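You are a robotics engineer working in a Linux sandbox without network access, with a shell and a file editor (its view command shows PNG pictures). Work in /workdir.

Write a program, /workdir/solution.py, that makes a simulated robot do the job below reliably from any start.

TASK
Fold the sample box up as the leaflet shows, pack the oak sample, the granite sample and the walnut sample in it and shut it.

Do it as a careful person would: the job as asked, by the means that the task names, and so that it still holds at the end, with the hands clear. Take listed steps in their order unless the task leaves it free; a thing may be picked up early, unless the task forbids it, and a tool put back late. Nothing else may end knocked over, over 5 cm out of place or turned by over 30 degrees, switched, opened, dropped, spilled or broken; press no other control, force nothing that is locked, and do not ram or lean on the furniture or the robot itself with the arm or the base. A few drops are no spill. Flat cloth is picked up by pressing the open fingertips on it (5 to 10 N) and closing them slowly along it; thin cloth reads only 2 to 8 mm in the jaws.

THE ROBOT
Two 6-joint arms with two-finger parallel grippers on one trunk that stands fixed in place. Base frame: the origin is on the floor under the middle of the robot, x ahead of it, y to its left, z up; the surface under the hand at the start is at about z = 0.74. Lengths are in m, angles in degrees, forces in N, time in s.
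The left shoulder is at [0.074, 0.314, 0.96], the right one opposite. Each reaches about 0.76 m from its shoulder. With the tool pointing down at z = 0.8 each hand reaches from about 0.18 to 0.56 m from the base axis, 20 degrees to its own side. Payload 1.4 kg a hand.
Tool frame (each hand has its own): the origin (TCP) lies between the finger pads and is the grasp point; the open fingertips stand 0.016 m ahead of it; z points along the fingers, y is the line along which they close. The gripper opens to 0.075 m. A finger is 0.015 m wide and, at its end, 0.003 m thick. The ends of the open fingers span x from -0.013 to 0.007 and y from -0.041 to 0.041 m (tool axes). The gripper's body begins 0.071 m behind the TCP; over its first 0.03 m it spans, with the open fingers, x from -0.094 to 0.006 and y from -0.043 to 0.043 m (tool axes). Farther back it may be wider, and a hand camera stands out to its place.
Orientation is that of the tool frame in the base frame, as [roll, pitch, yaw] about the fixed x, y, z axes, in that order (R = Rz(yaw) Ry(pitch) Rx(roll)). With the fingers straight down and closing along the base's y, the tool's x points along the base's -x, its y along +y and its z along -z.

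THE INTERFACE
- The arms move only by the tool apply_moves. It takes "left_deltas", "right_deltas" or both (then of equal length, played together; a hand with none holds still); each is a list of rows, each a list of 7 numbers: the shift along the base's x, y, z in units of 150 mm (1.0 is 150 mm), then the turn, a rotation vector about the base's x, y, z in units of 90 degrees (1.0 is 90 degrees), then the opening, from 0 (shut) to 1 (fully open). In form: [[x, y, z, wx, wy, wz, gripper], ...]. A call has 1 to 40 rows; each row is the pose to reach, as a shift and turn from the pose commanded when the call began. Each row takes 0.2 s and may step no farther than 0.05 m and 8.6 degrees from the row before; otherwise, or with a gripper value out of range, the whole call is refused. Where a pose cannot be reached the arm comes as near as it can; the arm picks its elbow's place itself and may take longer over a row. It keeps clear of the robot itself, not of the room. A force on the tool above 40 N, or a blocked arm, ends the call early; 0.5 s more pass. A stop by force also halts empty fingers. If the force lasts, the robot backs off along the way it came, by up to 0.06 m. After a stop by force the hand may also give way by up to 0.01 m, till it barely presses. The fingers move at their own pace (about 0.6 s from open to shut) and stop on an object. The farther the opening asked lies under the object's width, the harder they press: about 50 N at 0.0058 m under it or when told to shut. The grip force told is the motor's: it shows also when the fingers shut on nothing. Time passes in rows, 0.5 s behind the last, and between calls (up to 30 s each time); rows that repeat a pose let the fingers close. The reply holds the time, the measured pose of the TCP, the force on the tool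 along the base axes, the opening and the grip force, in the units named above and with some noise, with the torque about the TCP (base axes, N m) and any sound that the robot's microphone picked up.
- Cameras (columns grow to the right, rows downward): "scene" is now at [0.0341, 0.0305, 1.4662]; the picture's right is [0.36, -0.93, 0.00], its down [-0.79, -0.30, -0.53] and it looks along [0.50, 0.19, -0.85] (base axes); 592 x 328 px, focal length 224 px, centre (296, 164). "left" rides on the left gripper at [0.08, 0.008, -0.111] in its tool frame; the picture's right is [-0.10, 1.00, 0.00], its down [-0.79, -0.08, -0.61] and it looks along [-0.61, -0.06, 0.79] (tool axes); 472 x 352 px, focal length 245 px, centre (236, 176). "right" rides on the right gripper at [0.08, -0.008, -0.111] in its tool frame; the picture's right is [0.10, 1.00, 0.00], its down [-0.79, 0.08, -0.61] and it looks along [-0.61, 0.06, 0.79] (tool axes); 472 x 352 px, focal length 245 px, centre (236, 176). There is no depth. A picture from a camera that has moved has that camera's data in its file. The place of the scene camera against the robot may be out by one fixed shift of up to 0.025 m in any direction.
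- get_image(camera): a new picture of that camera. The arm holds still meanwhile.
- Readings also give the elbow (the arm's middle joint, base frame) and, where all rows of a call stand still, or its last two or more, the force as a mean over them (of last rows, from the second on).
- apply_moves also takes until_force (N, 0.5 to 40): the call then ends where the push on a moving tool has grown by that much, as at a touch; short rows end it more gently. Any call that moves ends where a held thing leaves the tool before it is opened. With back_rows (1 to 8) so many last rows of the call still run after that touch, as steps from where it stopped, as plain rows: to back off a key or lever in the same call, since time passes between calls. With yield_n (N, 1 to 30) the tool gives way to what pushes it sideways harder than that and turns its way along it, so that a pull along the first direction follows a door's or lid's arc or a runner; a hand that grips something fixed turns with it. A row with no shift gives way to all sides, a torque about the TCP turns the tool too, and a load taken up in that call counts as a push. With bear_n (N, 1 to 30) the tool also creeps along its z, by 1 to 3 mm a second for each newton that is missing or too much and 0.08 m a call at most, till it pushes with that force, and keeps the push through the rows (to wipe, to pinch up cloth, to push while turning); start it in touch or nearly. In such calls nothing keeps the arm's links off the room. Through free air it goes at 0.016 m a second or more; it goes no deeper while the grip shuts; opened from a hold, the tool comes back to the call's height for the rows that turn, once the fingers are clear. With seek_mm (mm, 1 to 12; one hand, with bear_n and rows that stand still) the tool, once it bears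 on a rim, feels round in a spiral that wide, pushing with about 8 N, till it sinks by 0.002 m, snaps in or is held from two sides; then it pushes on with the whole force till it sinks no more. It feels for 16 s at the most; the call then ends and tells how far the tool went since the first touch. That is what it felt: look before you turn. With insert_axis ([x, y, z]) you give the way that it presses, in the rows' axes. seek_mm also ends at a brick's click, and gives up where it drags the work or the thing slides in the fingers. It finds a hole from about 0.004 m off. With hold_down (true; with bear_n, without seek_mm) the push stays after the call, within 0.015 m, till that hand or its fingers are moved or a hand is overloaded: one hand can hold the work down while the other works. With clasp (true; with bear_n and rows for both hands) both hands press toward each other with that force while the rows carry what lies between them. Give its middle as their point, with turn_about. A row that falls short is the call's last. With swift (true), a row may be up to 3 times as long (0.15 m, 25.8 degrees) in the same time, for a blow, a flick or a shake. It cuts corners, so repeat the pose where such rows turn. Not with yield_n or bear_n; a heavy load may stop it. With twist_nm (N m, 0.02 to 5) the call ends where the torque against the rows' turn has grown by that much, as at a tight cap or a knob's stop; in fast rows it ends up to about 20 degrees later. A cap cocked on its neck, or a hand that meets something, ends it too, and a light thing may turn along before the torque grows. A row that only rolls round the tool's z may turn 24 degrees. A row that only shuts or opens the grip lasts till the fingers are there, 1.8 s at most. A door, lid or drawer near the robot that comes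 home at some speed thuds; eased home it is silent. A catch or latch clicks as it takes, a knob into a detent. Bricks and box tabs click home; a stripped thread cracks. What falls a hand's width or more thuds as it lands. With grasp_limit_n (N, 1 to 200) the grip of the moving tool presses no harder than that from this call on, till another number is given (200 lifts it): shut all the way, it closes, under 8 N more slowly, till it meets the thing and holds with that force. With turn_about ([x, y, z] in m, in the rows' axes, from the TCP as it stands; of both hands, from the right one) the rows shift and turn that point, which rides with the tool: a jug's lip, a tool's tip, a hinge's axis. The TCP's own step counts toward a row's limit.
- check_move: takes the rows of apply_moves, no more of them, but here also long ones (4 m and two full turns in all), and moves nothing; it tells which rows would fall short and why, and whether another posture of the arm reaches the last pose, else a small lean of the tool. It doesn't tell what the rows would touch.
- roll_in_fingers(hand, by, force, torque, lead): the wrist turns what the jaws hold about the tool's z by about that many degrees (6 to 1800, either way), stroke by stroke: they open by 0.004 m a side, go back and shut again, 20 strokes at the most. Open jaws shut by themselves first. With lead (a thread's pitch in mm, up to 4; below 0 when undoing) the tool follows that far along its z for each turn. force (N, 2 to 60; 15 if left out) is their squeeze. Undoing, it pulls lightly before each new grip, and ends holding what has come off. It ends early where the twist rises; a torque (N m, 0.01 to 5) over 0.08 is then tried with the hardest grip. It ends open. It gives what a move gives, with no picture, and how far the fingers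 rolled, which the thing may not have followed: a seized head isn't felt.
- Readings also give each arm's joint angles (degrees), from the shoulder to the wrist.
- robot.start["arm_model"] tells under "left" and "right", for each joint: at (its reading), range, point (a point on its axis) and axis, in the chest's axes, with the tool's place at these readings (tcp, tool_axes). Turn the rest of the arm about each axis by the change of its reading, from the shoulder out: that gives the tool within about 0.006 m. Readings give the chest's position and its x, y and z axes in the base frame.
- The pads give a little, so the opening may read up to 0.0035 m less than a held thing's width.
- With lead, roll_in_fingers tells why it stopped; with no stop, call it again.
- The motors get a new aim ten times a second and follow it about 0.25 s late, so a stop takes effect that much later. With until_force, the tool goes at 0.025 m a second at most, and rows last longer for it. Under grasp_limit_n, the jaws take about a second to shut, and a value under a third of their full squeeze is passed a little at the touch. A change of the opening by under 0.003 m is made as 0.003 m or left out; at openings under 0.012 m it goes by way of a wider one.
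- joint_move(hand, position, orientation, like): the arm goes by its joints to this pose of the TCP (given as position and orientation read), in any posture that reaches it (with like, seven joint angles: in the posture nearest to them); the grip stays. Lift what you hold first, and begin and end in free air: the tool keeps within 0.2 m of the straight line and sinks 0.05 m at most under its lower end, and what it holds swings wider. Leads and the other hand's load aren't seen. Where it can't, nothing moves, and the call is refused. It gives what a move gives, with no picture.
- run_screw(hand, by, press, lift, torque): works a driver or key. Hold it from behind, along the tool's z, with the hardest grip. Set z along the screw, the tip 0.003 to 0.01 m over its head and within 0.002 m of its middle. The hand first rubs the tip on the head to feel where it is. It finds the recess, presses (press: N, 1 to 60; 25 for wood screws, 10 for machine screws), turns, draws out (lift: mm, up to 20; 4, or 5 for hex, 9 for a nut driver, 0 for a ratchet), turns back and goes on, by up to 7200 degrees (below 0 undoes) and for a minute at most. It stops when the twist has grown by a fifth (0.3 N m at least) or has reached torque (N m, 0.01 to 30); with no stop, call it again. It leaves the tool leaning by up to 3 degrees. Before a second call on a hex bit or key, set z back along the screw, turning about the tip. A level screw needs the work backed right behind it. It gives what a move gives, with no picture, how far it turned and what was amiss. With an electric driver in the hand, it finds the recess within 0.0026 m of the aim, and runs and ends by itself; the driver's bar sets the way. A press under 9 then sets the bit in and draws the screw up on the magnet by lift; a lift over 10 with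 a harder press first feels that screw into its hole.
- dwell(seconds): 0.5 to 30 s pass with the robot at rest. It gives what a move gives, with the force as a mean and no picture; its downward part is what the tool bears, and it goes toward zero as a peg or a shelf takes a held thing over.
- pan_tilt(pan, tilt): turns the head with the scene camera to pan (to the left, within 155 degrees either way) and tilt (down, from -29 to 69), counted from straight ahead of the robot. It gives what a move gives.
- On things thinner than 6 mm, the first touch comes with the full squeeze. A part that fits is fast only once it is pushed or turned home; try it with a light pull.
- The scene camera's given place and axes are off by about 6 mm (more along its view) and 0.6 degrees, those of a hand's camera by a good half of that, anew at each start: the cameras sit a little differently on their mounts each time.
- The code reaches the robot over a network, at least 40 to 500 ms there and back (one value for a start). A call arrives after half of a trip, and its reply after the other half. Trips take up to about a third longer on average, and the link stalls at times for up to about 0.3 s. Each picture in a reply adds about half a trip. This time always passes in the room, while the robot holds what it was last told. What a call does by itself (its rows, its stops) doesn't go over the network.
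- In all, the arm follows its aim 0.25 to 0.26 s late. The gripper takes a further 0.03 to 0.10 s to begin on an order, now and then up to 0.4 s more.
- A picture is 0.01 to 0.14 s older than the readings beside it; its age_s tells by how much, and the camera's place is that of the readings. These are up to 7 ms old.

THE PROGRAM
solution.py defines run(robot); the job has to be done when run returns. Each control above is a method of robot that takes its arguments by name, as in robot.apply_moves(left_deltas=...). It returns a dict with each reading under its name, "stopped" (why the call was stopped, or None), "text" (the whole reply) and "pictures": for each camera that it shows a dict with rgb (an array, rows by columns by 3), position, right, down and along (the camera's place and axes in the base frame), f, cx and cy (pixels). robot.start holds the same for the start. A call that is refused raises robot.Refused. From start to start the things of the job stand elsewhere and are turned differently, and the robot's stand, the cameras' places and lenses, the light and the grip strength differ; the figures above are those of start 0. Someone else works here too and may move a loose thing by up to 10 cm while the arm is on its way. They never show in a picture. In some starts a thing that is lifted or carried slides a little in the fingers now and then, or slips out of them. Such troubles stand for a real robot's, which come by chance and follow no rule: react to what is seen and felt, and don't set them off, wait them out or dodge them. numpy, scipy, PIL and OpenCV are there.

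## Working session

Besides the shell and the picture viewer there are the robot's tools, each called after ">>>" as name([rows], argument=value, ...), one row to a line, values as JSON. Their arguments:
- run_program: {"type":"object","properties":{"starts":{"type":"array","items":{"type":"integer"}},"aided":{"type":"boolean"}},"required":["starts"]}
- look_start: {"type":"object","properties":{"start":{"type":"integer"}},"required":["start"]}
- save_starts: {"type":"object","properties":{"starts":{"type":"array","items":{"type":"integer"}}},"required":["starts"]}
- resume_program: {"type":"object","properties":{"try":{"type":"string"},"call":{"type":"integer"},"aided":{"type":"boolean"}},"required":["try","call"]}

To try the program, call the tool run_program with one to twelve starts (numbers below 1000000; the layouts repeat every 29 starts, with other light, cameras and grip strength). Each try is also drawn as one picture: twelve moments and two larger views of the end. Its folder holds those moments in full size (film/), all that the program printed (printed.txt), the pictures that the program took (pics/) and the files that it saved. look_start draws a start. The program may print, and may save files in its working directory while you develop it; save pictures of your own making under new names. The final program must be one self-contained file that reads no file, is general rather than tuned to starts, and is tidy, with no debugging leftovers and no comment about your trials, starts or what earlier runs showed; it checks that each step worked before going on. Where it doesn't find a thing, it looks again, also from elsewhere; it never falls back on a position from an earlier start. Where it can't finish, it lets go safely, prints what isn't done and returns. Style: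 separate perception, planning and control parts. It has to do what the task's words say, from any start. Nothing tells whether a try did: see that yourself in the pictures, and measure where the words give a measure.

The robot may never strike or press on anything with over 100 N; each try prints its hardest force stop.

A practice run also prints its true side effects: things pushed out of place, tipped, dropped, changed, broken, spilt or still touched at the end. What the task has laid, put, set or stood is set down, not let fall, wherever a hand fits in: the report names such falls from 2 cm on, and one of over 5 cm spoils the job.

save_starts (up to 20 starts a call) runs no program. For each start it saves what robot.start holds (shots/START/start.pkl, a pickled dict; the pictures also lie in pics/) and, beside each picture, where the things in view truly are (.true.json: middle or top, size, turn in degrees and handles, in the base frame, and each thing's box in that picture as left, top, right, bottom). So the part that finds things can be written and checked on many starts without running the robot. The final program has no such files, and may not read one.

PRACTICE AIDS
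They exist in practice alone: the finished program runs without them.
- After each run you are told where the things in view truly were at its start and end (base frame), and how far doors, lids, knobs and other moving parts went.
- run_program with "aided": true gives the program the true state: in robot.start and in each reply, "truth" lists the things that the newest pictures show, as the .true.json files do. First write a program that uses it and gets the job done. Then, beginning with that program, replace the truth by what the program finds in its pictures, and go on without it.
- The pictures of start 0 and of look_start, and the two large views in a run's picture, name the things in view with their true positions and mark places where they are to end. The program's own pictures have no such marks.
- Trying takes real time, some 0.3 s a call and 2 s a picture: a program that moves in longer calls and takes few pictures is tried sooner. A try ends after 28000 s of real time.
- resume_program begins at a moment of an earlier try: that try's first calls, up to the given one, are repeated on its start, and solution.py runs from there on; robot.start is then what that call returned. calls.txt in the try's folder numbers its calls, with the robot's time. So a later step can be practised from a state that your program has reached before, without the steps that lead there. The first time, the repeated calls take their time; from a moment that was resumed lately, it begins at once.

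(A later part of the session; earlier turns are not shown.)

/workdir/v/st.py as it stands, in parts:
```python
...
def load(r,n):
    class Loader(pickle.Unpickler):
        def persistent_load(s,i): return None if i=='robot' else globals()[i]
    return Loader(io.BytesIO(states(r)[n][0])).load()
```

```bash
cd /workdir; for r in runs/074_start17 runs/074_start5; do echo $r; tail -32 $r/log.txt | cut -c1-200; done
```

```text
runs/074_start17
[305]     l tip [251   4   2] err [ 1  4 -2] [1 0 0] F [ 3  1 13] w0/0 
[310]   hover 59 0.68 [-2.6  1.3 -0.2]
[311]     r tip [-119  132   25] err [1 1 0] [0 0 0] F [2 0 3] w4/4 
[312]     r tip [-42  99  27] err [2 1 0] [0 0 0] F [-3 -3 -2] w18/19 
[313]     r tip [-89  92  78] err [2 1 0] [0 0 0] F [ 2  0 -3] w48/48 
[320]   track 415 0.85 0.4s
[320] look at 0.392 -0.275 89 off [-2.3 -0.6] 0.4 t0 S+ 81/80 FE+ 90/86
[325]   hover 62 0.69 [-0.6 -2.3 -0.5]
[326]     r tip [-120 -135   30] err [-1 -4  5] [0 0 0] F [-1 -1  2] w4/4 
[327]     r tip [ -31 -100   32] err [11 -3  5] [ 0 -2  0] F [-1  5  1] w20/19 
[328]     r tip [-88 -93  79] err [ 2 -3  1] [0 0 0] F [ 1  2 -2] w48/48 
[335]   track 411 0.85 0.5s
[335] look at 0.390 -0.275 89 off [-2.2 -0.6] -0.1 t0 S- 82/81 FE- 90/-10
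[335] STEP 4 rolling over the front wall 768s
[340]   hover 117 0.78 [ 0.2 -1.1  0.2]
[342]     r tip [-205   -5  -25] err [ 4  1 -3] [0 0 0] F [-8 -2 -2] w59/60  TO=-2 IN=-2 FE-=88
[344]     r tip [-134   -7   77] err [ 2 -1  0] [0 0 0] F [-5 -2 -1] w59/60  FR=65 TO=8 IN=7
[346]     r tip [-68  -6  56] err [-1  1 -4] [0 1 0] F [-4 -1  6] w60/60  FR=95 TO=51 IN=13 S+=79 FE+=119 FE-=124
[348]     r tip [-65  -7  55] err [-2  1 -1] [1 1 0] F [-1  4  6] w50/50  TO=59 FE+=114 FE-=115
[350]     r tip [-60  -7  55] err [ 2 -5 14] [-1 -1  0] F [ 0  4 15] w38/38  FR=93 TO=64 IN=16 S+=83 S-=83
[352]     r tip [-64  -7  42] err [ 0 -5 35] [-1  0  0] F [ 0  4 30] w38/37  FR=91 TO=77 IN=23 S+=92 S-=92
[354]     r tip [-74  -7  39] err [-1 -6 31] [-1  1  0] F [ 2  6 24] w8/0  TO=51 IN=124 FE+=90 FE-=90
[356]     r tip [-70  -8  15] err [ 2 -7  7] [-1 -1  0] F [1 0 4] w40/40  FR=87 TO=53 IN=98
[358]     r tip [-73   4  68] err [ 0 -3  0] [-1  0  0] F [ 1  0 -3] w40/40  FR=53 TO=39 IN=69 S+=85 FE+=86 S-=86 FE-=88
[365]   track 260 0.48 0.2s
[371]   track 318 0.75 0.1s
[371] search at 0.393 -0.275 89 off [2.3 0.2] 0.1 t0 FR 93/52 TO 90/39 IN 90/68 S+ 90/85 FE+ 91/86 S- 90/86
[377]   track 266 0.45 0.2s
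[380]   track 328 0.78 0.1s
[380] search at 0.393 -0.275 89 off [ 1.7 -0.1] 0.0 t0 FR 95/52 TO 90/39 IN 90/68 S+ 89/85 FE+ 92/86
[380] TROUBLE the box does not look as it should ['roll_front_wall:1488', 'look:1340']
[380] GAVE UP in 4 the box does not look as it should
runs/074_start5
[485]     r tip [-87 -89  75] err [ 2  0 -3] [1 0 0] F [ 1  1 -3] w48/48 
[492]   track 382 0.79 0.5s
[492] look at 0.326 -0.468 66 off [ 1.1 -0.3] -0.5 t0 S- 82/83 FE- 91/91
[492] STEP 4 rolling over the front wall 1223s
[500]   hover 134 0.87 [-0.3  1.5  0. ]
[502]     r tip [  28 -104   22] err [-2  1  0] [0 0 0] F [0 4 2] w50/50 
[504]     r tip [  28 -104   21] err [-1  1 -1] [0 0 0] F [-1  1  2] w2/0  S-=90
[506]     r tip [  56 -128   21] err [-1  3 -2] [0 0 0] F [-1 -4 -1] w2/0 
[508]     r tip [  57 -128   20] err [ 0  3 -2] [0 0 0] F [0 1 0] w50/50  S-=85
[510]     r tip [  55 -128   79] err [-1  3 -3] [0 0 0] F [ 0  0 -2] w50/50 
[517]   track 411 0.78 0.3s
[517] look at 0.363 -0.474 75 off [0.4 0.7] -1.0 t0
[522]   hover 92 0.95 [-1.2 -0.6  0.3]
[524]     l tip [252   4   0] err [ 2  3 -3] [ 1 -1  0] F [ 6  7 10] w0/0 
[529]   hover 98 0.58 [-2.1 -4.   0.3]
[531]     r tip [-210   -8  -21] err [2 1 2] [0 0 0] F [-11  -2  -2] w59/60 
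[533]     r tip [-133   -7   78] err [5 2 1] [ 1 -1  0] F [-6 -3  0] w59/60  FR=64 TO=7 IN=6 BA=3 S+=80
[535]     r tip [-76  -6  58] err [-7  5 -3] [1 2 0] F [-5  0  6] w60/60  FR=103 TO=42 IN=11 S+=71 FE+=148 S-=71 FE-=149
[537]     r tip [-71  -6  55] err [-5  5  0] [ 1  1 -1] F [-3  0  6] w50/50  TO=54 S-=70 FE-=147
[539]     r tip [-66  -6  57] err [-1 -1 17] [0 0 0] F [ 2  4 17] w38/38 
[541]     r tip [-67  -6  54] err [-1 -1 47] [0 0 0] F [ 1  2 32] w38/37  TO=57 IN=9 FE+=150 FE-=150
[543]     r tip [-51  -5  54] err [22  0 46] [ 0 -5  0] F [ 5  3 27] w0/0  TO=64 IN=7 S+=73 FE+=153 S-=73 FE-=153
[545]     r tip [-69  -6  54] err [ 6 -1 46] [ 0 -2 -1] F [ 1  3 25] w40/40 
[547]     r tip [-79  -6  73] err [-4 -9  5] [-2  1  0] F [-3 -5  0] w40/40  FR=95 TO=43 IN=3 FE+=109 FE-=109
[554]   track 147 0.29 0.2s
[560]   track 268 0.59 0.1s
[560] search at 0.362 -0.475 75 off [-1.6  0.5] -0.8 t0 FR 90/59 TO 90/35 IN 90/2 BA 0/-0 S+ 90/73 FE+ 89/92 S- 88/73 FE- 90/91
[566]   track 252 0.45 0.2s
[569]   track 271 0.61 0.1s
[569] search at 0.361 -0.474 75 off [-2.4  0.9] -0.9 t0 FR 90/59 TO 90/35 IN 91/2 S+ 90/73 S- 84/73
[569] TROUBLE the box does not look as it should ['roll_front_wall:1488', 'look:1340']
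[569] GAVE UP in 4 the box does not look as it should
```

```bash
cd /workdir; sed -n 149,173p exp/s1.py; sed -n 213,245p exp/s1.py; echo ------; cat exp/s3.py; echo -----; cat exp/s4.py; echo; cat exp/x1.py
```

```text
def roll_aim(B,phi,pair,lean,gap,r=36,k=1,push=0,down=0):
    """tip of the inner finger on the inner wall's outer face"""
    F=frame(np.eye(4),{'front':phi,'top':pair/2,'inner':pair/2},'inner');p=apply(F,[-(132.4+r)/1000,0,0])
    n=F[:3,2];t=-F[:3,0];w=-frame(np.eye(4),{'front':phi},'front')[:3,0]
    return p,n,t,w
def roll_front(g,B,peek=()):
    R=g.R;u=B[:3,0]
    def H(p,lean): return B@pose(p)@turn(Z,-90)@att(0,lean,np.interp(lean,[0,20],[8,22]))
    def W(phi,pair,lean,gap,N,T,r=36,thick=3,extra=(0,0,0),depth=0):
        p,n,t,w=roll_aim(B,phi,pair,lean,gap,r)
        return aim(H(p,lean)@shift(0,-thick,depth),gap,1,F=B[:3,:3]@(N*n+T*t+np.array(extra)))
    def E(phi,pair,lean,N,T,out=0):
        p,n,t,w=roll_aim(B,phi,pair,lean,60,48+out)
        return aim(H(p,lean)@shift(0,-5.5,12),60,1,F=B[:3,:3]@(N*n+T*t))
    e=E(0,0,20,0,0,15)
    g.swing({R:Aim(up(e.T,40),e.g)})
    g.move({R:[e,E(0,0,20,0,0),E(0,0,20,0,-5.5)]},step=15,hold=2);g.log('edge',R)
    g.move({R:[E(p,p*.8,20,.0026*p*1.0/.06,-np.interp(p,[0,25,45],[5.5,5,2])) for p in range(3,46,3)]},step=30,hold=1);state(g,peek=1);g.log('lifted',R)
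    def V(u,z,lean,gap,fu,fz): return aim(H(np.array([u,0,z])/1000,lean),gap,1,F=B[:3,:3]@[fu,0,fz])
    way=[W(phi,pair,lean,gap,N,T,thick=np.interp(phi+pair,[100,180,230],[3,1.5,0])) for phi,pair,lean,gap,N,T in [(52,45,20,60,2.8,.5),(62,55,20,60,3.4,1),(75,72,20,60,4.4,1)]]
    for part in (way+[V(-46,61,16,52,1.5,-6)],[V(-47,50,6,39,.5,-9),V(-48,40,0,34,-1.5,-9)],[V(-48,20,0,34,-3,-7),V(-48,7,0,34,-3,-5)]):
        g.move({R:part},step=6,hold=1);state(g,peek=1);g.log('roll',R)
    G=H(np.array([-.0731,0,.008]),0)
    g.move({R:[aim(G,6,F=-3*Z),aim(G,0,F=-3*Z)]},step=3,hold=5);state(g,peek=1);g.log('squeezed',R)
    leave(g,R,G,gap=40)
def roll_front(g,B):
    R=g.R;f=np.interp
    def H(p,lean): return B@pose(p)@turn(Z,-90)@att(0,lean,f(lean,[0,20],[8,22]))
    def W(phi,wt,iw,r,N,T,lean=20,gap=60,thick=0,depth=0):
        F=frame(np.eye(4),{'front':phi,'top':wt,'inner':iw},'inner');p=apply(F,[-(132.4+r)/1000,0,0])
        return aim(H(p,lean)@shift(-7*(depth==0),-thick,depth),gap,1,F=B[:3,:3]@(N*F[:3,2]-T*F[:3,0]))
    def E(phi,N,T,out=0): return W(phi,min(.4*phi,12),min(.4*phi,10),48+out,N,T,thick=5.5,depth=12)
    def V(u,z,lean,gap,fu,fz): return aim(H(np.array([u,0,z])/1000,lean),gap,1,F=B[:3,:3]@[fu,0,fz])
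    e=E(0,0,0,15)
    g.swing({R:Aim(up(e.T,40),e.g)})
    g.move({R:[e,E(0,0,0),E(0,0,-5.5)]},step=15,hold=2);g.log('edge',R)
    parts=[[E(p,f(p,[0,25,65],[0,1.5,3]),-f(p,[0,25,45,65],[5.5,5,2,0])) for p in range(3,64,3)],
      [W(p,12,10,36,3.5,0,thick=2.5) for p in (70,77,84,90)]+[W(91,wt,12,36,f(wt,[14,25],[5,6.5]),0,thick=f(wt,[12,60],[2.5,1])) for wt in (16,24,32,40,48,56)],
      [W(phi,wt,12,35,7,T,lean,gap) for phi,wt,T,lean,gap in ((90,63,-1,18,56),(87,72,-1,14,50))],
      [V(-43,50,6,42,.5,-8),V(-44,40,0,38,-1.5,-8)],[V(-45,20,0,37,-3,-7),V(-45,7,0,37,-3,-4)]]
    for part in parts:
        g.move({R:part},step=8,hold=1);state(g,peek=1);g.log('roll',R)
    G=H(np.array([-.0731,0,.008]),0)
    g.move({R:[aim(G,6,F=-3*Z),aim(G,0,F=-3*Z)]},step=3,hold=5);state(g,peek=1);g.log('squeezed',R)
    leave(g,R,G,gap=40)
------
import itertools
def wrap(a): return (a+180)%360-180
def bearing(arm,p): return np.degrees(np.arctan2(*(p[:2]-arm.chain.point[0][:2])[::-1]))
def within(arm,T,slack=0):
    """quick test: is the wrist inside the arm's sphere"""
    w=apply(T,[-.044,0,-.24])-arm.chain.point[0]
    return np.hypot(np.hypot(*w[:2])-.02,w[2]-.041)<.512-slack
HAND=np.array([(x,y,z) for x,ys,z in ((97,(-29,29),-114),(111,(-29,29),-132),(12,(-55,55),-87),(-94,(-55,55),-87)) for y in ys])/1000
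def grasps(arm,S):
    az=bearing(arm,S[:3,3]);y0=yaw_of(S)+90;y0+=180*(abs(wrap(az-y0))>90);side=np.sign(wrap(az-y0));out=[]
    for b,p,l,off in itertools.product((0,8,15,22,30),(0,10,20,27,34,40,45),(0,5,10),(0,10,20)):
        G=pose(S[:3,3])@turn(Z,y0)@shift(-off,0,2+25*np.sin(np.radians(l))/np.cos(np.radians(b))+7*np.sin(np.radians(p)))@att(side*b,side*l,p)
        if within(arm,aim(G).T,.004) and apply(G,HAND)[:,2].min()>TABLE+(.034 if b<20 else .02):
            out.append((b/8+(abs(p-20)/20)**2+(l/6)**2+(off/14)**2,G,(b,p,l,off)))
    return sorted(out,key=lambda o:o[0])
def pick(g,arm,S):
    for cost,G,how in grasps(arm,S):
        over=pose(.025*unit((arm.chain.point[0]-G[:3,3])*[1,1,0]))@up(G,60)
        if feasible(arm,[aim(over),aim(up(G,25)),aim(G)]): break
    else: raise Trouble('no grasp')
    print(arm.name,how)
    g.swing({arm:aim(up(over,60),75)});g.move({arm:[aim(over,75),aim(up(G,28),75)]});g.settle(arm);g.image(arm.name)
    g.move({arm:[aim(G,75)]},step=8,hold=2);g.image(arm.name);g.log('down',arm)
    g.move({arm:[aim(G,x) for x in (70,65,60,55,50,45,40,0)]},hold=3,grasp_limit_n=200);g.image(arm.name);g.log('shut',arm)
    g.move({arm:[aim(up(G,15),0),aim(over,0)]},step=12);g.image(arm.name);g.log('up',arm);arm.bias=np.zeros(6)
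    return how
def drops(arm,B,v,how):
    b,p0,l0,off=how;out=[]
    for yaw,p,l,u in itertools.product((0,180),(0,10,20,25,30,35),(-10,-5,0,5,10),(-12,0,12,24)):
        G=B@shift(u,v,3)@turn(Z,yaw)@shift(-off,0,2+25*np.sin(np.radians(l0))+7*np.sin(np.radians(p0)))@att(0,l,p)
        P=apply(inverse(B)@G,HAND)*1000
        if within(arm,aim(G).T,.004) and (P[:,2]>np.where(P[:,0]>70,(P[:,0]-76)*.87+6,np.where(P[:,0]>-90,55,10))).all():
            out.append((((p-p0)/12)**2+(l/6)**2+((u-12)/15)**2,G,(yaw,p,l,u)))
    return sorted(out,key=lambda o:o[0])
def put(g,arm,B,v,how):
    for cost,G,w in drops(arm,B,v,how):
        over=pose(.02*unit((arm.chain.point[0]-G[:3,3])*[1,1,0]))@up(G,120)
        if feasible(arm,[aim(over),aim(up(G,60)),aim(G)]): break
    else: raise Trouble('no drop')
    print(arm.name,w)
    A=arm.aim.T;g.move({arm:[Aim(pose(.03*unit((arm.chain.point[0]-A[:3,3])*[1,1,0]))@up(A,60))]})
    g.swing({arm:aim(over,0)});g.move({arm:[aim(up(G,65),0)]});g.settle(arm);g.image(arm.name);g.log('over',arm)
    g.move({arm:[aim(up(G,15),0)]},step=10)
    g.move({arm:[aim(G,0),aim(G,0,F=-4*Z)]},step=5,hold=2,grasp_limit_n=20);g.image(arm.name);g.log('set',arm)
    g.move({arm:[aim(G,0),aim(G,58)]},hold=4,grasp_limit_n=200)
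    g.move({arm:[aim(up(G,60),58),aim(over,58)]},step=15);g.image(arm.name);arm.bias=np.zeros(6)
def true_sample(g,name):
    t=g.truth[name+' sample'];return g.note['gauge']@pose([*t['centre'][:2],t['foot_top_z'][0]])@turn(Z,t['yaw'])
-----
def lid_point(b,l,rho,v=0,off=0): return apply(frame(np.eye(4),{'back':b,'lid':l},'lid'),np.array([125.4+rho,v,-off])/1000)
def pointing(p,az,e,flip): return pose(p)@turn(Z,az)@turn(Y,e-90)@turn(Z,90*flip)@DOWN
def shut(g,B,b0):
    L,R=g.L,g.R;f=np.interp;az=yaw_of(B)-168;u=B[:3,0]
    H=lambda x,z,lean:hand(B,x,0,z,-90,lean,0)
    stop=H(-82,42,35)
    g.swing({R:aim(up(stop@shift(0,0,-30),40),0)});g.move({R:[aim(stop@shift(0,0,-12),0),aim(stop,0)]},step=10);g.log('stop',R)
    def P(b,l,off=3,N=1.4,rho=None):
        n=frame(B,{'back':b,'lid':l},'lid')[:3,2]
        return aim(pointing(apply(B,lid_point(b,l,rho or f(b+l,[40,110],[120,100]),0,off)),az,f(b+l,[40,90,160],[20,25,48]),1),0,F=N*n)
    under=P(b0,0,22,0)
    g.swing({L:Aim(up(under.T@shift(0,0,-70),30),0)});g.move({L:[Aim(under.T@shift(0,0,-50),0),under]});g.log('under',L)
    way=[P(b,(b-b0)/4,N=(b-b0)/30) for b in np.linspace(b0,82,10)]+[P(f(l,[50,68],[82,88]),l,N=f(l,[50,68],[1.4,2.5])) for l in range(13,69,5)]
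    g.move({L:way},step=10,hold=2);state(g,peek=1);g.log('push',L)
    g.move({R:[aim(H(-108,45,35),0),aim(H(-108,56,14),0)]},step=10);state(g,('scene','right'),peek=1);g.log('ready',R)
    for xs in ((-98,-92,-86),(-82,-78,-74),(-71,-68,-65)):
        g.move({R:[aim(H(x,56,14),0,F=f(x,[-94,-84,-66],[0,4,6])*(u+.4*Z)) for x in xs],L:[P(88,68,N=f(x,[-94,-84],[2.5,5])) for x in xs]},step=10,hold=2);state(g,peek=1);g.log('tuck',R,L)
    g.image('right')
    g.move({L:[P(90,l,N=8) for l in (72,75,78,81)],R:[aim(H(-65,56,14),0,F=6*(u+.4*Z))]},step=10,hold=2);state(g,('scene','right'),peek=1);g.log('in',R,L)
    g.move({R:[aim(H(-80,58,14),0),aim(H(-105,75,20),0)]},step=10);state(g,('scene','right'),peek=1);g.log('away',L)
    g.move({L:[P(90,l,N=10) for l in (84,87,90)]+[P(90,90,N=14)]},step=10,hold=3);state(g,peek=1);g.log('home',L)
    g.move({L:[P(90,90,N=0),P(90,90,40,0)]},step=10);state(g,peek=1);g.log('free')
    park(g,L,R);g.wait(30);state(g,peek=1);g.log('later')

def EXTRA(job):
    for arm,y in ((job.left,.3),(job.left,.1),(job.right,-.05)): job.view(arm,np.array([.6,y,TABLE]),0);job.park(arm)
```

```bash
cd /workdir; grep -l "click" runs/0[3-6]*/printed.txt; for f in $(grep -l "click" runs/0[3-6]*/printed.txt); do echo == $f; cut -c1-220 $f | head -60; done | head -150
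```

```text
runs/052_start2/printed.txt
== runs/052_start2/printed.txt
  says: ['heard: click, click']
[179] press: box [0.346, -0.423, 0.742] 90.0 t0 IW=97 WT=82 FW=90 RS=90 LS=92 RBE=-22 | r tip [-64   8  51] err [ 7  7 -3] [ 2 -1  1] F [0 2 9] w0
[181] press: box [0.346, -0.423, 0.742] 90.0 t0 IW=94 WT=85 FW=90 RS=90 LS=92 RBE=-22 | r tip [-64   8  50] err [ 8  7 -4] [ 2 -1  1] F [ 1  1 17] w0
[183] press: box [0.346, -0.423, 0.742] 90.0 t0 IW=86 WT=95 FW=90 RS=90 LS=92 LBE=-30 | r tip [-62  11  45] err [ 9 11 -9] [ 3 -2  1] F [ 1  1 27] w0
[186] rolled: box [0.346, -0.423, 0.742] 90.0 t0 IW=86 WT=93 FW=89 RS=90 LS=92 RBE=-22
[188] later: box [0.346, -0.423, 0.742] 90.0 t0 IW=86 WT=93 FW=89 RS=90 LS=92 RBE=-21
```

```bash
cd /workdir; for n in 046 047 048 049 050 051 052; do f=runs/${n}_start2/printed.txt; echo == $f; cut -c1-200 $f | head -24; done
```

```text
== runs/046_start2/printed.txt
[99] anchored: box [0.405, -0.28, 0.741] -2.0 t0 LFE=-10 RS=84 LS=79 RBE=-14 LBE=-10 | r tip [-3 92 14] err [-9 -3 -6] [0 2 0] F [ 1  0 26] w74
[101] closed: box [0.405, -0.28, 0.741] -2.0 t0 RFE=-14 LFE=-26 RS=84 LS=147 RBE=-14 LBE=-26 | r tip [-1 69  8] err [-8  3 -2] [2 2 0] F [ 0  3 26] w16
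[103] waited: box [0.405, -0.28, 0.741] -2.0 t0 RFE=-14 LFE=-54 RS=84 LS=153 RBE=-14 LBE=-54 | r tip [-1 68  7] err [-8  2 -3] [3 2 0] F [ 1  3 24] w14
[106] rest: box [0.405, -0.28, 0.742] -2.0 t0 RFE=-14 RS=84 LS=92 RBE=-14 LBE=-30
[108] anchored: box [0.405, -0.28, 0.741] -2.0 t0 RFE=-14 RS=84 LS=92 RBE=-14 LBE=-30 | r tip [ -4 -86  13] err [-10   2  -7] [0 2 0] F [ 0 -2 31] w74
[110] closed: box [0.405, -0.28, 0.741] -2.0 t0 RFE=-41 RS=152 LS=92 RBE=-41 LBE=-30 | r tip [  0 -66   8] err [-6 -8 -2] [-4  2  1] F [ 1 -5 29] w14
[113] rest: box [0.405, -0.28, 0.742] -2.0 t0 RFE=-22 RS=88 LS=92 RBE=-22 LBE=-30
[115] rest: box [0.405, -0.28, 0.742] -2.0 t0 RFE=-22 RS=88 LS=92 RBE=-22 LBE=-30
== runs/047_start2/printed.txt
[118] took: box [0.405, -0.277, 0.741] -2.0 t0 RFE=-22 RS=88 LS=91 RBE=-22 LBE=-30 | r tip [  29 -101   24] err [-1  1 -1] [0 0 0] F [-1  0  2] w2
[119] slid: box [0.346, -0.421, 0.742] 89.0 t0 RFE=-22 RS=88 LS=91 RBE=-22 LBE=-30 | r tip [  49 -113   24] err [-3  0 -2] [0 1 0] F [ 5 -1 -2] w2
[125] turned: box [0.346, -0.421, 0.742] 90.0 t0 RFE=-22 LFE=-30 RS=88 LS=91 RBE=-22 LBE=-30
[127] hold: box [0.346, -0.421, 0.742] 90.0 t0 LFE=-30 LS=91 RBE=-22 LBE=-30 | l tip [254   6  -1] err [ 4  6 -5] [ 1 -1  0] F [ 2  1 11] w0
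[130] ear 0: box [0.346, -0.421, 0.742] 90.0 t0 LFE=-30 LS=91 LBE=-30 | r tip [-110  141   26] err [ 0  1 -1] [0 0 0] F [0 0 2] w5
[132] over: box [0.347, -0.421, 0.742] 90.0 t0 LFE=165 LS=85 LBE=-30 | r tip [-31  95  28] err [10  1  1] [ 0 -2  0] F [-3 -1 -1] w17
[135] ear done: box [0.347, -0.421, 0.742] 90.0 t0 LFE=90 RS=88 LS=85
[138] ear 0: box [0.347, -0.421, 0.742] 90.0 t0 RFE=-21 RS=88 LBE=-30 | r tip [-114 -133   23] err [ 0  3 -3] [0 0 0] F [5 8 0] w4
[140] over: box [0.346, -0.421, 0.742] 90.0 t0 RFE=164 RS=84 RBE=-22 | r tip [-32 -95  27] err [8 1 0] [ 0 -2  0] F [1 5 1] w17
[143] ear done: box [0.346, -0.421, 0.742] 90.0 t0 RFE=89 LFE=90 RS=83 LS=85
[145] edge: box [0.346, -0.421, 0.742] 90.0 t0 RFE=89 LFE=90 LBE=-30 | r tip [-205   -2  -28] err [ 5  3 -5] [ 0 -1  0] F [-6  2 -2] w60
[147] lifted: box [0.346, -0.421, 0.744] 90.0 t2 IW=10 WT=12 FW=42 RFE=89 LFE=90 BW=2 LBE=-30 | r tip [-164   -2   62] err [-11   2  -5] [0 2 0] F [-8 -1  0] w60
[149] roll: box [0.346, -0.421, 0.741] 90.0 t0 IW=12 WT=69 FW=92 RFE=107 LFE=107 RS=84 LS=84 | r tip [-71  -1  52] err [-3 -1  2] [-1  0  0] F [-7 -2  4] w57
[151] roll: box [0.346, -0.421, 0.741] 90.0 t0 IW=23 WT=75 FW=91 RFE=106 LFE=105 RS=89 LS=88 | r tip [-65  -1  48] err [-3 -1 19] [-1  0 -1] F [-3  1 19] w40
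[153] roll: box [0.346, -0.421, 0.741] 90.0 t0 IW=60 WT=98 FW=89 RFE=90 LFE=90 RS=91 LS=92 | r tip [-69  -3  29] err [-2 -3 11] [-1  0 -1] F [ 0  4 14] w18
[155] squeezed: box [0.346, -0.421, 0.741] 90.0 t0 IW=71 WT=90 FW=89 RFE=90 LFE=90 RS=89 LS=92 | r tip [-72  -2  29] err [ 1 -1 15] [ 0 -1 -1] F [ 2  3 17] w16
[159] rolled: box [0.345, -0.422, 0.742] 89.0 t0 IW=36 WT=50 RFE=89 RS=89 LS=92 LBE=-30
== runs/048_start2/printed.txt
[145] edge: box [0.346, -0.421, 0.743] 90.0 t1 RFE=89 LFE=90 LBE=-30 | r tip [-205   -1  -25] err [ 5  3 -3] [ 0 -1  0] F [-11  -1  -2] w60
[147] lifted: box [0.346, -0.421, 0.744] 90.0 t2 IW=10 WT=12 FW=43 RFE=89 LFE=90 BW=2 LBE=-30 | r tip [-162   -2   62] err [-9  2 -5] [0 2 0] F [-7 -2  0] w60
[149] roll: box [0.346, -0.421, 0.741] 90.0 t0 IW=2 WT=5 FW=92 RFE=105 LFE=106 RS=84 LS=85 | r tip [-101   -5   56] err [-28  -5   2] [-2  6 -1] F [-7  0  5] w51
[151] roll: box [0.346, -0.421, 0.741] 90.0 t0 IW=11 WT=14 FW=92 RFE=107 LFE=107 RS=84 LS=85 | r tip [-98  -4  43] err [-31  -4   3] [-1  7  0] F [-5  1  9] w33
[153] roll: box [0.346, -0.421, 0.741] 90.0 t0 IW=11 WT=20 FW=92 RFE=112 LFE=114 RS=84 LS=84 | r tip [-108   -9   23] err [-41  -8  16] [-1  9  0] F [-5  1 11] w33
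[155] squeezed: box [0.346, -0.421, 0.742] 90.0 t1 IW=12 WT=21 FW=92 RFE=109 LFE=111 RS=84 LS=84 | r tip [-93  -8  12] err [-19  -7   4] [-2  4  0] F [-1  2  3] w0
[159] rolled: box [0.347, -0.403, 0.808] 90.0 t34 WT=8 FW=80 RFE=90 LFE=91 LS=82 BW=10 L=23
== runs/049_start2/printed.txt
[145] edge: box [0.346, -0.421, 0.742] 90.0 t0 RFE=89 LFE=90 RBE=-22 | r tip [-205   -1  -28] err [ 5  3 -6] [ 0 -1  0] F [-6  1 -2] w60
[147] roll: box [0.346, -0.421, 0.745] 90.0 t3 IW=6 WT=7 FW=65 RFE=89 LFE=90 LS=85 BW=3 | r tip [-132   -2   77] err [4 3 0] [ 0 -1  0] F [-8 -3  0] w60
[149] roll: box [0.346, -0.421, 0.741] 90.0 t0 IW=12 WT=56 FW=92 RFE=110 LFE=105 RS=85 LS=84 | r tip [-77  -2  57] err [-9  4 -3] [1 2 0] F [-5  0  5] w60
[151] roll: box [0.346, -0.421, 0.741] 90.0 t0 IW=13 WT=66 FW=91 RFE=106 LFE=102 RS=85 LS=84 | r tip [-72  -2  55] err [-9  4 -1] [1 2 0] F [-5 -1  6] w50
[153] roll: box [0.346, -0.421, 0.741] 90.0 t0 IW=16 WT=97 FW=91 RFE=96 LFE=96 RS=92 LS=92 | r tip [-69  -1  43] err [-6 -1  3] [-1  1  0] F [ 0 -1 11] w38
[155] roll: box [0.346, -0.421, 0.741] 90.0 t0 IW=54 WT=98 FW=90 RFE=92 LFE=92 RS=92 LS=92 | r tip [-68   4   5] err [-4  4 -2] [1 1 0] F [3 0 5] w38
[157] squeezed: box [0.346, -0.422, 0.742] 90.0 t0 IW=110 WT=71 FW=90 RFE=90 LFE=90 RS=90 LS=92 | r tip [-75   3   5] err [-2  3 -3] [0 0 0] F [2 2 2] w8
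[161] rolled: box [0.346, -0.422, 0.742] 90.0 t0 IW=108 WT=70 FW=90 RS=90 LS=92 RBE=-22
== runs/050_start2/printed.txt
['stopped', 'text', 'clock', 'left_position', 'left_orientation', 'left_ft_force', 'left_wrist_torque', 'left_gripper_width', 'left_grip_force', 'left_joint angles', 'left_elbow', 'right_position', 'r
[164] press: box [0.346, -0.422, 0.742] 90.0 t0 IW=107 WT=70 FW=90 RS=90 LS=92 RBE=-22 | r tip [-70   2  54] err [2 2 0] [1 0 0] F [ 0  0 17] w0
[166] press: box [0.346, -0.422, 0.742] 90.0 t0 IW=107 WT=71 FW=90 RS=90 LS=92 RBE=-22 | r tip [-66   6  48] err [ 5  6 -6] [ 1 -1  0] F [ 0  1 29] w0
clock: 397.7
left_position: [0.3314, -0.1729, 0.7657]
left_orientation: [-148.0, -2.3, -148.6]
left_ft_force: [-1.7, 0.9, 11.3]
left_mean force: [-0.45, 1.59, 10.82]
left_wrist_torque: [0.06, 0.04, -0.04]
left_gripper_width: 0.0
left_grip_force: 42.2
left_joint angles: [54.2, 50.6, 0.0, 92.5, 5.1, 85.7, 87.5]
left_elbow: [0.1911, 0.118, 1.127]
right_position: [0.3419, -0.4855, 0.8027]
right_orientation: [176.1, -0.9, -118.0]
right_ft_force: [-1.2, 0.1, 28.7]
right_mean force: [-0.62, -0.19, 28.86]
right_wrist_torque: [0.01, -0.33, 0.01]
right_gripper_width: 0.0
right_grip_force: 38.5
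right_joint angles: [-25.5, 29.2, 0.0, 110.6, 44.1, 90.8, -87.4]
right_elbow: [0.194, -0.364, 1.1898]
right joints allow a turn about the tool's z of: [220.0, -20.0]
chest position: [-0.0003, 0.0004, 0.9601]
== runs/051_start2/printed.txt
[165] squeezed: box [0.346, -0.422, 0.742] 90.0 t0 IW=112 WT=68 FW=90 RS=90 LS=92 RBE=-22 | r tip [-73   0  16] err [0 0 1] [0 0 0] F [0 2 2] w8
[167] down: box [0.346, -0.423, 0.742] 90.0 t0 IW=112 WT=68 FW=90 RS=90 LS=92 RBE=-22 | r tip [-72   1  16] err [1 1 1] [0 0 0] F [-1 -1 14] w8
[169] light: box [0.346, -0.423, 0.742] 90.0 t0 IW=112 WT=68 FW=90 RS=90 LS=92 RBE=-22 | r tip [-72   1  15] err [1 1 0] [0 0 0] F [ 0  0 14] w9
17.2
[171] down: box [0.346, -0.423, 0.742] 90.0 t0 IW=104 WT=77 FW=90 RS=90 LS=92 RBE=-22 | r tip [-73   1  14] err [0 1 9] [0 0 0] F [ 0  1 19] w9
[176] rolled: box [0.346, -0.423, 0.742] 90.0 t0 IW=102 WT=77 FW=90 RS=90 LS=92 RBE=-22
== runs/052_start2/printed.txt
  says: ['heard: click, click']
[179] press: box [0.346, -0.423, 0.742] 90.0 t0 IW=97 WT=82 FW=90 RS=90 LS=92 RBE=-22 | r tip [-64   8  51] err [ 7  7 -3] [ 2 -1  1] F [0 2 9] w0
[181] press: box [0.346, -0.423, 0.742] 90.0 t0 IW=94 WT=85 FW=90 RS=90 LS=92 RBE=-22 | r tip [-64   8  50] err [ 8  7 -4] [ 2 -1  1] F [ 1  1 17] w0
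[183] press: box [0.346, -0.423, 0.742] 90.0 t0 IW=86 WT=95 FW=90 RS=90 LS=92 LBE=-30 | r tip [-62  11  45] err [ 9 11 -9] [ 3 -2  1] F [ 1  1 27] w0
[186] rolled: box [0.346, -0.423, 0.742] 90.0 t0 IW=86 WT=93 FW=89 RS=90 LS=92 RBE=-22
[188] later: box [0.346, -0.423, 0.742] 90.0 t0 IW=86 WT=93 FW=89 RS=90 LS=92 RBE=-21
```

```bash
cd /workdir; ls runs/074_start17 runs/074_start17/pics | tr '\n' ' '; python3 - <<'P'
import json,glob
d=json.load(open(sorted(glob.glob('shots/2/pics/*scene.true.json'))[0]))
for t in (d if isinstance(d,list) else d['things']): print(json.dumps(t)[:420])
P
```

```text
runs/074_start17: calls.txt film film.pkl film.png log.txt pics printed.txt solution.py states.pkl  runs/074_start17/pics: 000_left.json 000_left.png 000_right.json 000_right.png 000_scene.json 000_scene.png 005_scene.json 005_scene.png 007_right.json 007_right.png 010_right.json 010_right.png 012_right.json 012_right.png 015_right.json 015_right.png 017_right.json 017_right.png 020_right.json 020_right.png 022_right.json 022_right.png 025_right.json 025_right.png 027_right.json 027_right.png 029_right.json 029_right.png 033_scene.json 033_scene.png 039_right.json 039_right.png 048_right.json 048_right.png 052_right.json 052_right.png 057_right.json 057_right.png 066_right.json 066_right.png 070_right.json 070_right.png 075_right.json 075_right.png 084_right.json 084_right.png 088_right.json 088_right.png 093_right.json 093_right.png 105_right.json 105_right.png 108_right.json 108_right.png 114_right.json 114_right.png 123_right.json 123_right.png 127_right.json 127_right.png 132_right.json 132_right.png 141_right.json 141_right.png 144_right.json 144_right.png 149_right.json 149_right.png 158_right.json 158_right.png 161_right.json 161_right.png 167_right.json 167_right.png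 175_right.json 175_right.png 178_right.json 178_right.png 184_right.json 184_right.png 192_right.json 192_right.png 195_right.json 195_right.png 200_right.json 200_right.png 208_right.json 208_right.png 211_right.json 211_right.png 217_right.json 217_right.png 225_right.json 225_right.png 228_right.json 228_right.png 233_right.json 233_right.png 242_right.json 242_right.png 245_right.json 245_right.png 251_right.json 251_right.png 259_right.json 259_right.png 262_right.json 262_right.png 267_right.json 267_right.png 275_right.json 275_right.png 278_right.json 278_right.png 283_right.json 283_right.png 291_right.json 291_right.png 294_right.json 294_right.png 299_right.json 299_right.png 309_right.json 309_right.png 312_right.json 312_right.png 315_left.json 315_left.png 317_left.json 317_left.png 319_left.json 319_left.png 322_left.json 322_left.png 324_left.json 324_left.png 326_left.json 326_left.png 328_left.json 328_left.png 330_left.json 330_left.png 332_left.json 332_left.png 336_right.json 336_right.png 339_right.json 339_right.png 345_left.json 345_left.png 351_right.json 351_right.png 358_right.json 358_right.png 362_right.json 362_right.png 367_right.json 367_right.png 374_right.json 374_right.png 377_right.json 377_right.png 383_right.json 383_right.png 385_scene.json 385_scene.png 387_scene.json 387_scene.png 389_scene.json 389_scene.png 391_scene.json 391_scene.png 393_scene.json 393_scene.png 395_scene.json 395_scene.png 397_scene.json 397_scene.png 399_scene.json 399_scene.png 401_scene.json 401_scene.png 405_right.json 405_right.png 408_right.json 408_right.png 414_scene.json 414_scene.png 417_right.json 417_right.png 420_right.json 420_right.png 423_scene.json 423_scene.png {"name": "sample box", "centre": [0.454, -0.297, 0.741], "size": [0.203, 0.153,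 0.003], "yaw": -126.0, "tilt": 0, "foot_top_z": [0.74, 0.743], "box": [303, 138, 364, 184]}
{"name": "oak sample", "centre": [0.657, 0.135, 0.758], "size": [0.05, 0.075, 0.019], "yaw": -178.0, "tilt": 0, "foot_top_z": [0.749, 0.768], "box": [216, 135, 223, 144]}
{"name": "sample box inside", "top": [0.456, -0.298, 0.743], "size": [0.176, 0.116], "yaw": -126.0}
{"name": "granite sample", "centre": [0.661, 0.029, 0.758], "size": [0.05, 0.075, 0.019], "yaw": -178.0, "tilt": 0, "foot_top_z": [0.749, 0.768], "box": [229, 129, 251, 144]}
{"name": "walnut sample", "centre": [0.665, -0.077, 0.758], "size": [0.05, 0.075, 0.019], "yaw": -178.0, "tilt": 0, "foot_top_z": [0.749, 0.768], "box": [255, 122, 276, 138]}
{"name": "orange work t-shirt", "centre": [0.437, 0.073, 0.751], "corners": [[0.299, -0.084, 0.766], [0.574, -0.086, 0.747], [0.578, 0.237, 0.752], [0.295, 0.235, 0.75]], "top_z": 0.773, "own_corners": [[0.392, 0.23, 0.749], [0.484, 0.23, 0.75], [0.537, 0.128, 0.75], [0.336, 0.128, 0.75]], "lies_open": 0.28, "neck": [0.437, 0.256, 0.742], "box": [178, 146, 294, 243]}
{"name": "sample box inner wall", "centre": [0.328, -0.204, 0.741], "handles": [[0.315, -0.194, 0.741]], "moves": "turns", "axis": [0.59, 0.8, 0.0], "pivot": [0.348, -0.218, 0.741], "now": -0.0, "shut_open": [90.0, 0.0], "box": [296, 181, 354, 210]}
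{"name": "sample box wall top", "centre": [0.35, -0.22, 0.741], "moves": "turns", "axis": [0.59, 0.8, 0.0], "pivot": [0.353, -0.222, 0.741], "now": -0.0, "shut_open": [90.0, 0.0], "box": [300, 180, 354, 198]}
{"name": "sample box front wall", "centre": [0.373, -0.236, 0.741], "moves": "turns", "axis": [0.59, 0.8, 0.0], "pivot": [0.393, -0.251, 0.741], "now": -0.0, "shut_open": [90.0, 0.0], "box": [299, 169, 358, 197]}
{"name": "sample box right front ear", "centre": [0.297, -0.337, 0.741], "handles": [[0.281, -0.32, 0.741]], "moves": "turns", "axis": [0.59, 0.8, 0.0], "pivot": [0.32, -0.355, 0.741], "now": -0.0, "shut_open": [90.0, 0.0], "box": [355, 184, 371, 202]}
{"name": "sample box left front ear", "centre": [0.447, -0.134, 0.741], "handles": [[0.423, -0.129, 0.741]], "moves": "turns", "axis": [0.59, 0.8, 0.0], "pivot": [0.471, -0.151, 0.741], "now": -0.0, "shut_open": [90.0, 0.0], "box": [288, 165, 303, 181]}
{"name": "sample box right side", "centre": [0.379, -0.398, 0.741], "moves": "turns", "axis": [-0.8, 0.59, 0.0], "pivot": [0.394, -0.378, 0.741], "now": 0.0, "shut_open": [90.0, 0.0], "box": [358, 153, 377, 188]}
{"name": "sample box left side", "centre": [0.529, -0.195, 0.741], "moves": "turns", "axis": [0.8, -0.59, 0.0], "pivot": [0.515, -0.215, 0.741], "now": 0.0, "shut_open": [90.0, 0.0], "box": [291, 136, 315, 168]}
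{"name": "sample box back wall", "centre": [0.536, -0.357, 0.741], "moves": "turns", "axis": [-0.59, -0.8, 0.0], "pivot": [0.516, -0.342, 0.741], "now": -0.0, "shut_open": [90.0, 0.0], "box": [315, 130, 360, 150]}
{"name": "sample box right back ear", "centre": [0.461, -0.458, 0.741], "handles": [[0.48, -0.467, 0.741]], "moves": "turns", "axis": [-0.59, -0.8, 0.0], "pivot": [0.438, -0.442, 0.741], "now": 0.0, "shut_open": [90.0, 0.0], "box": [366, 143, 378, 155]}
{"name": "sample box left back ear", "centre": [0.61, -0.255, 0.741], "handles": [[0.621, -0.275, 0.741]], "moves": "turns", "axis": [-0.59, -0.8, 0.0], "pivot": [0.589, -0.238, 0.741], "now": 0.0, "shut_open": [90.0, 0.0], "box": [304, 127, 318, 139]}
```

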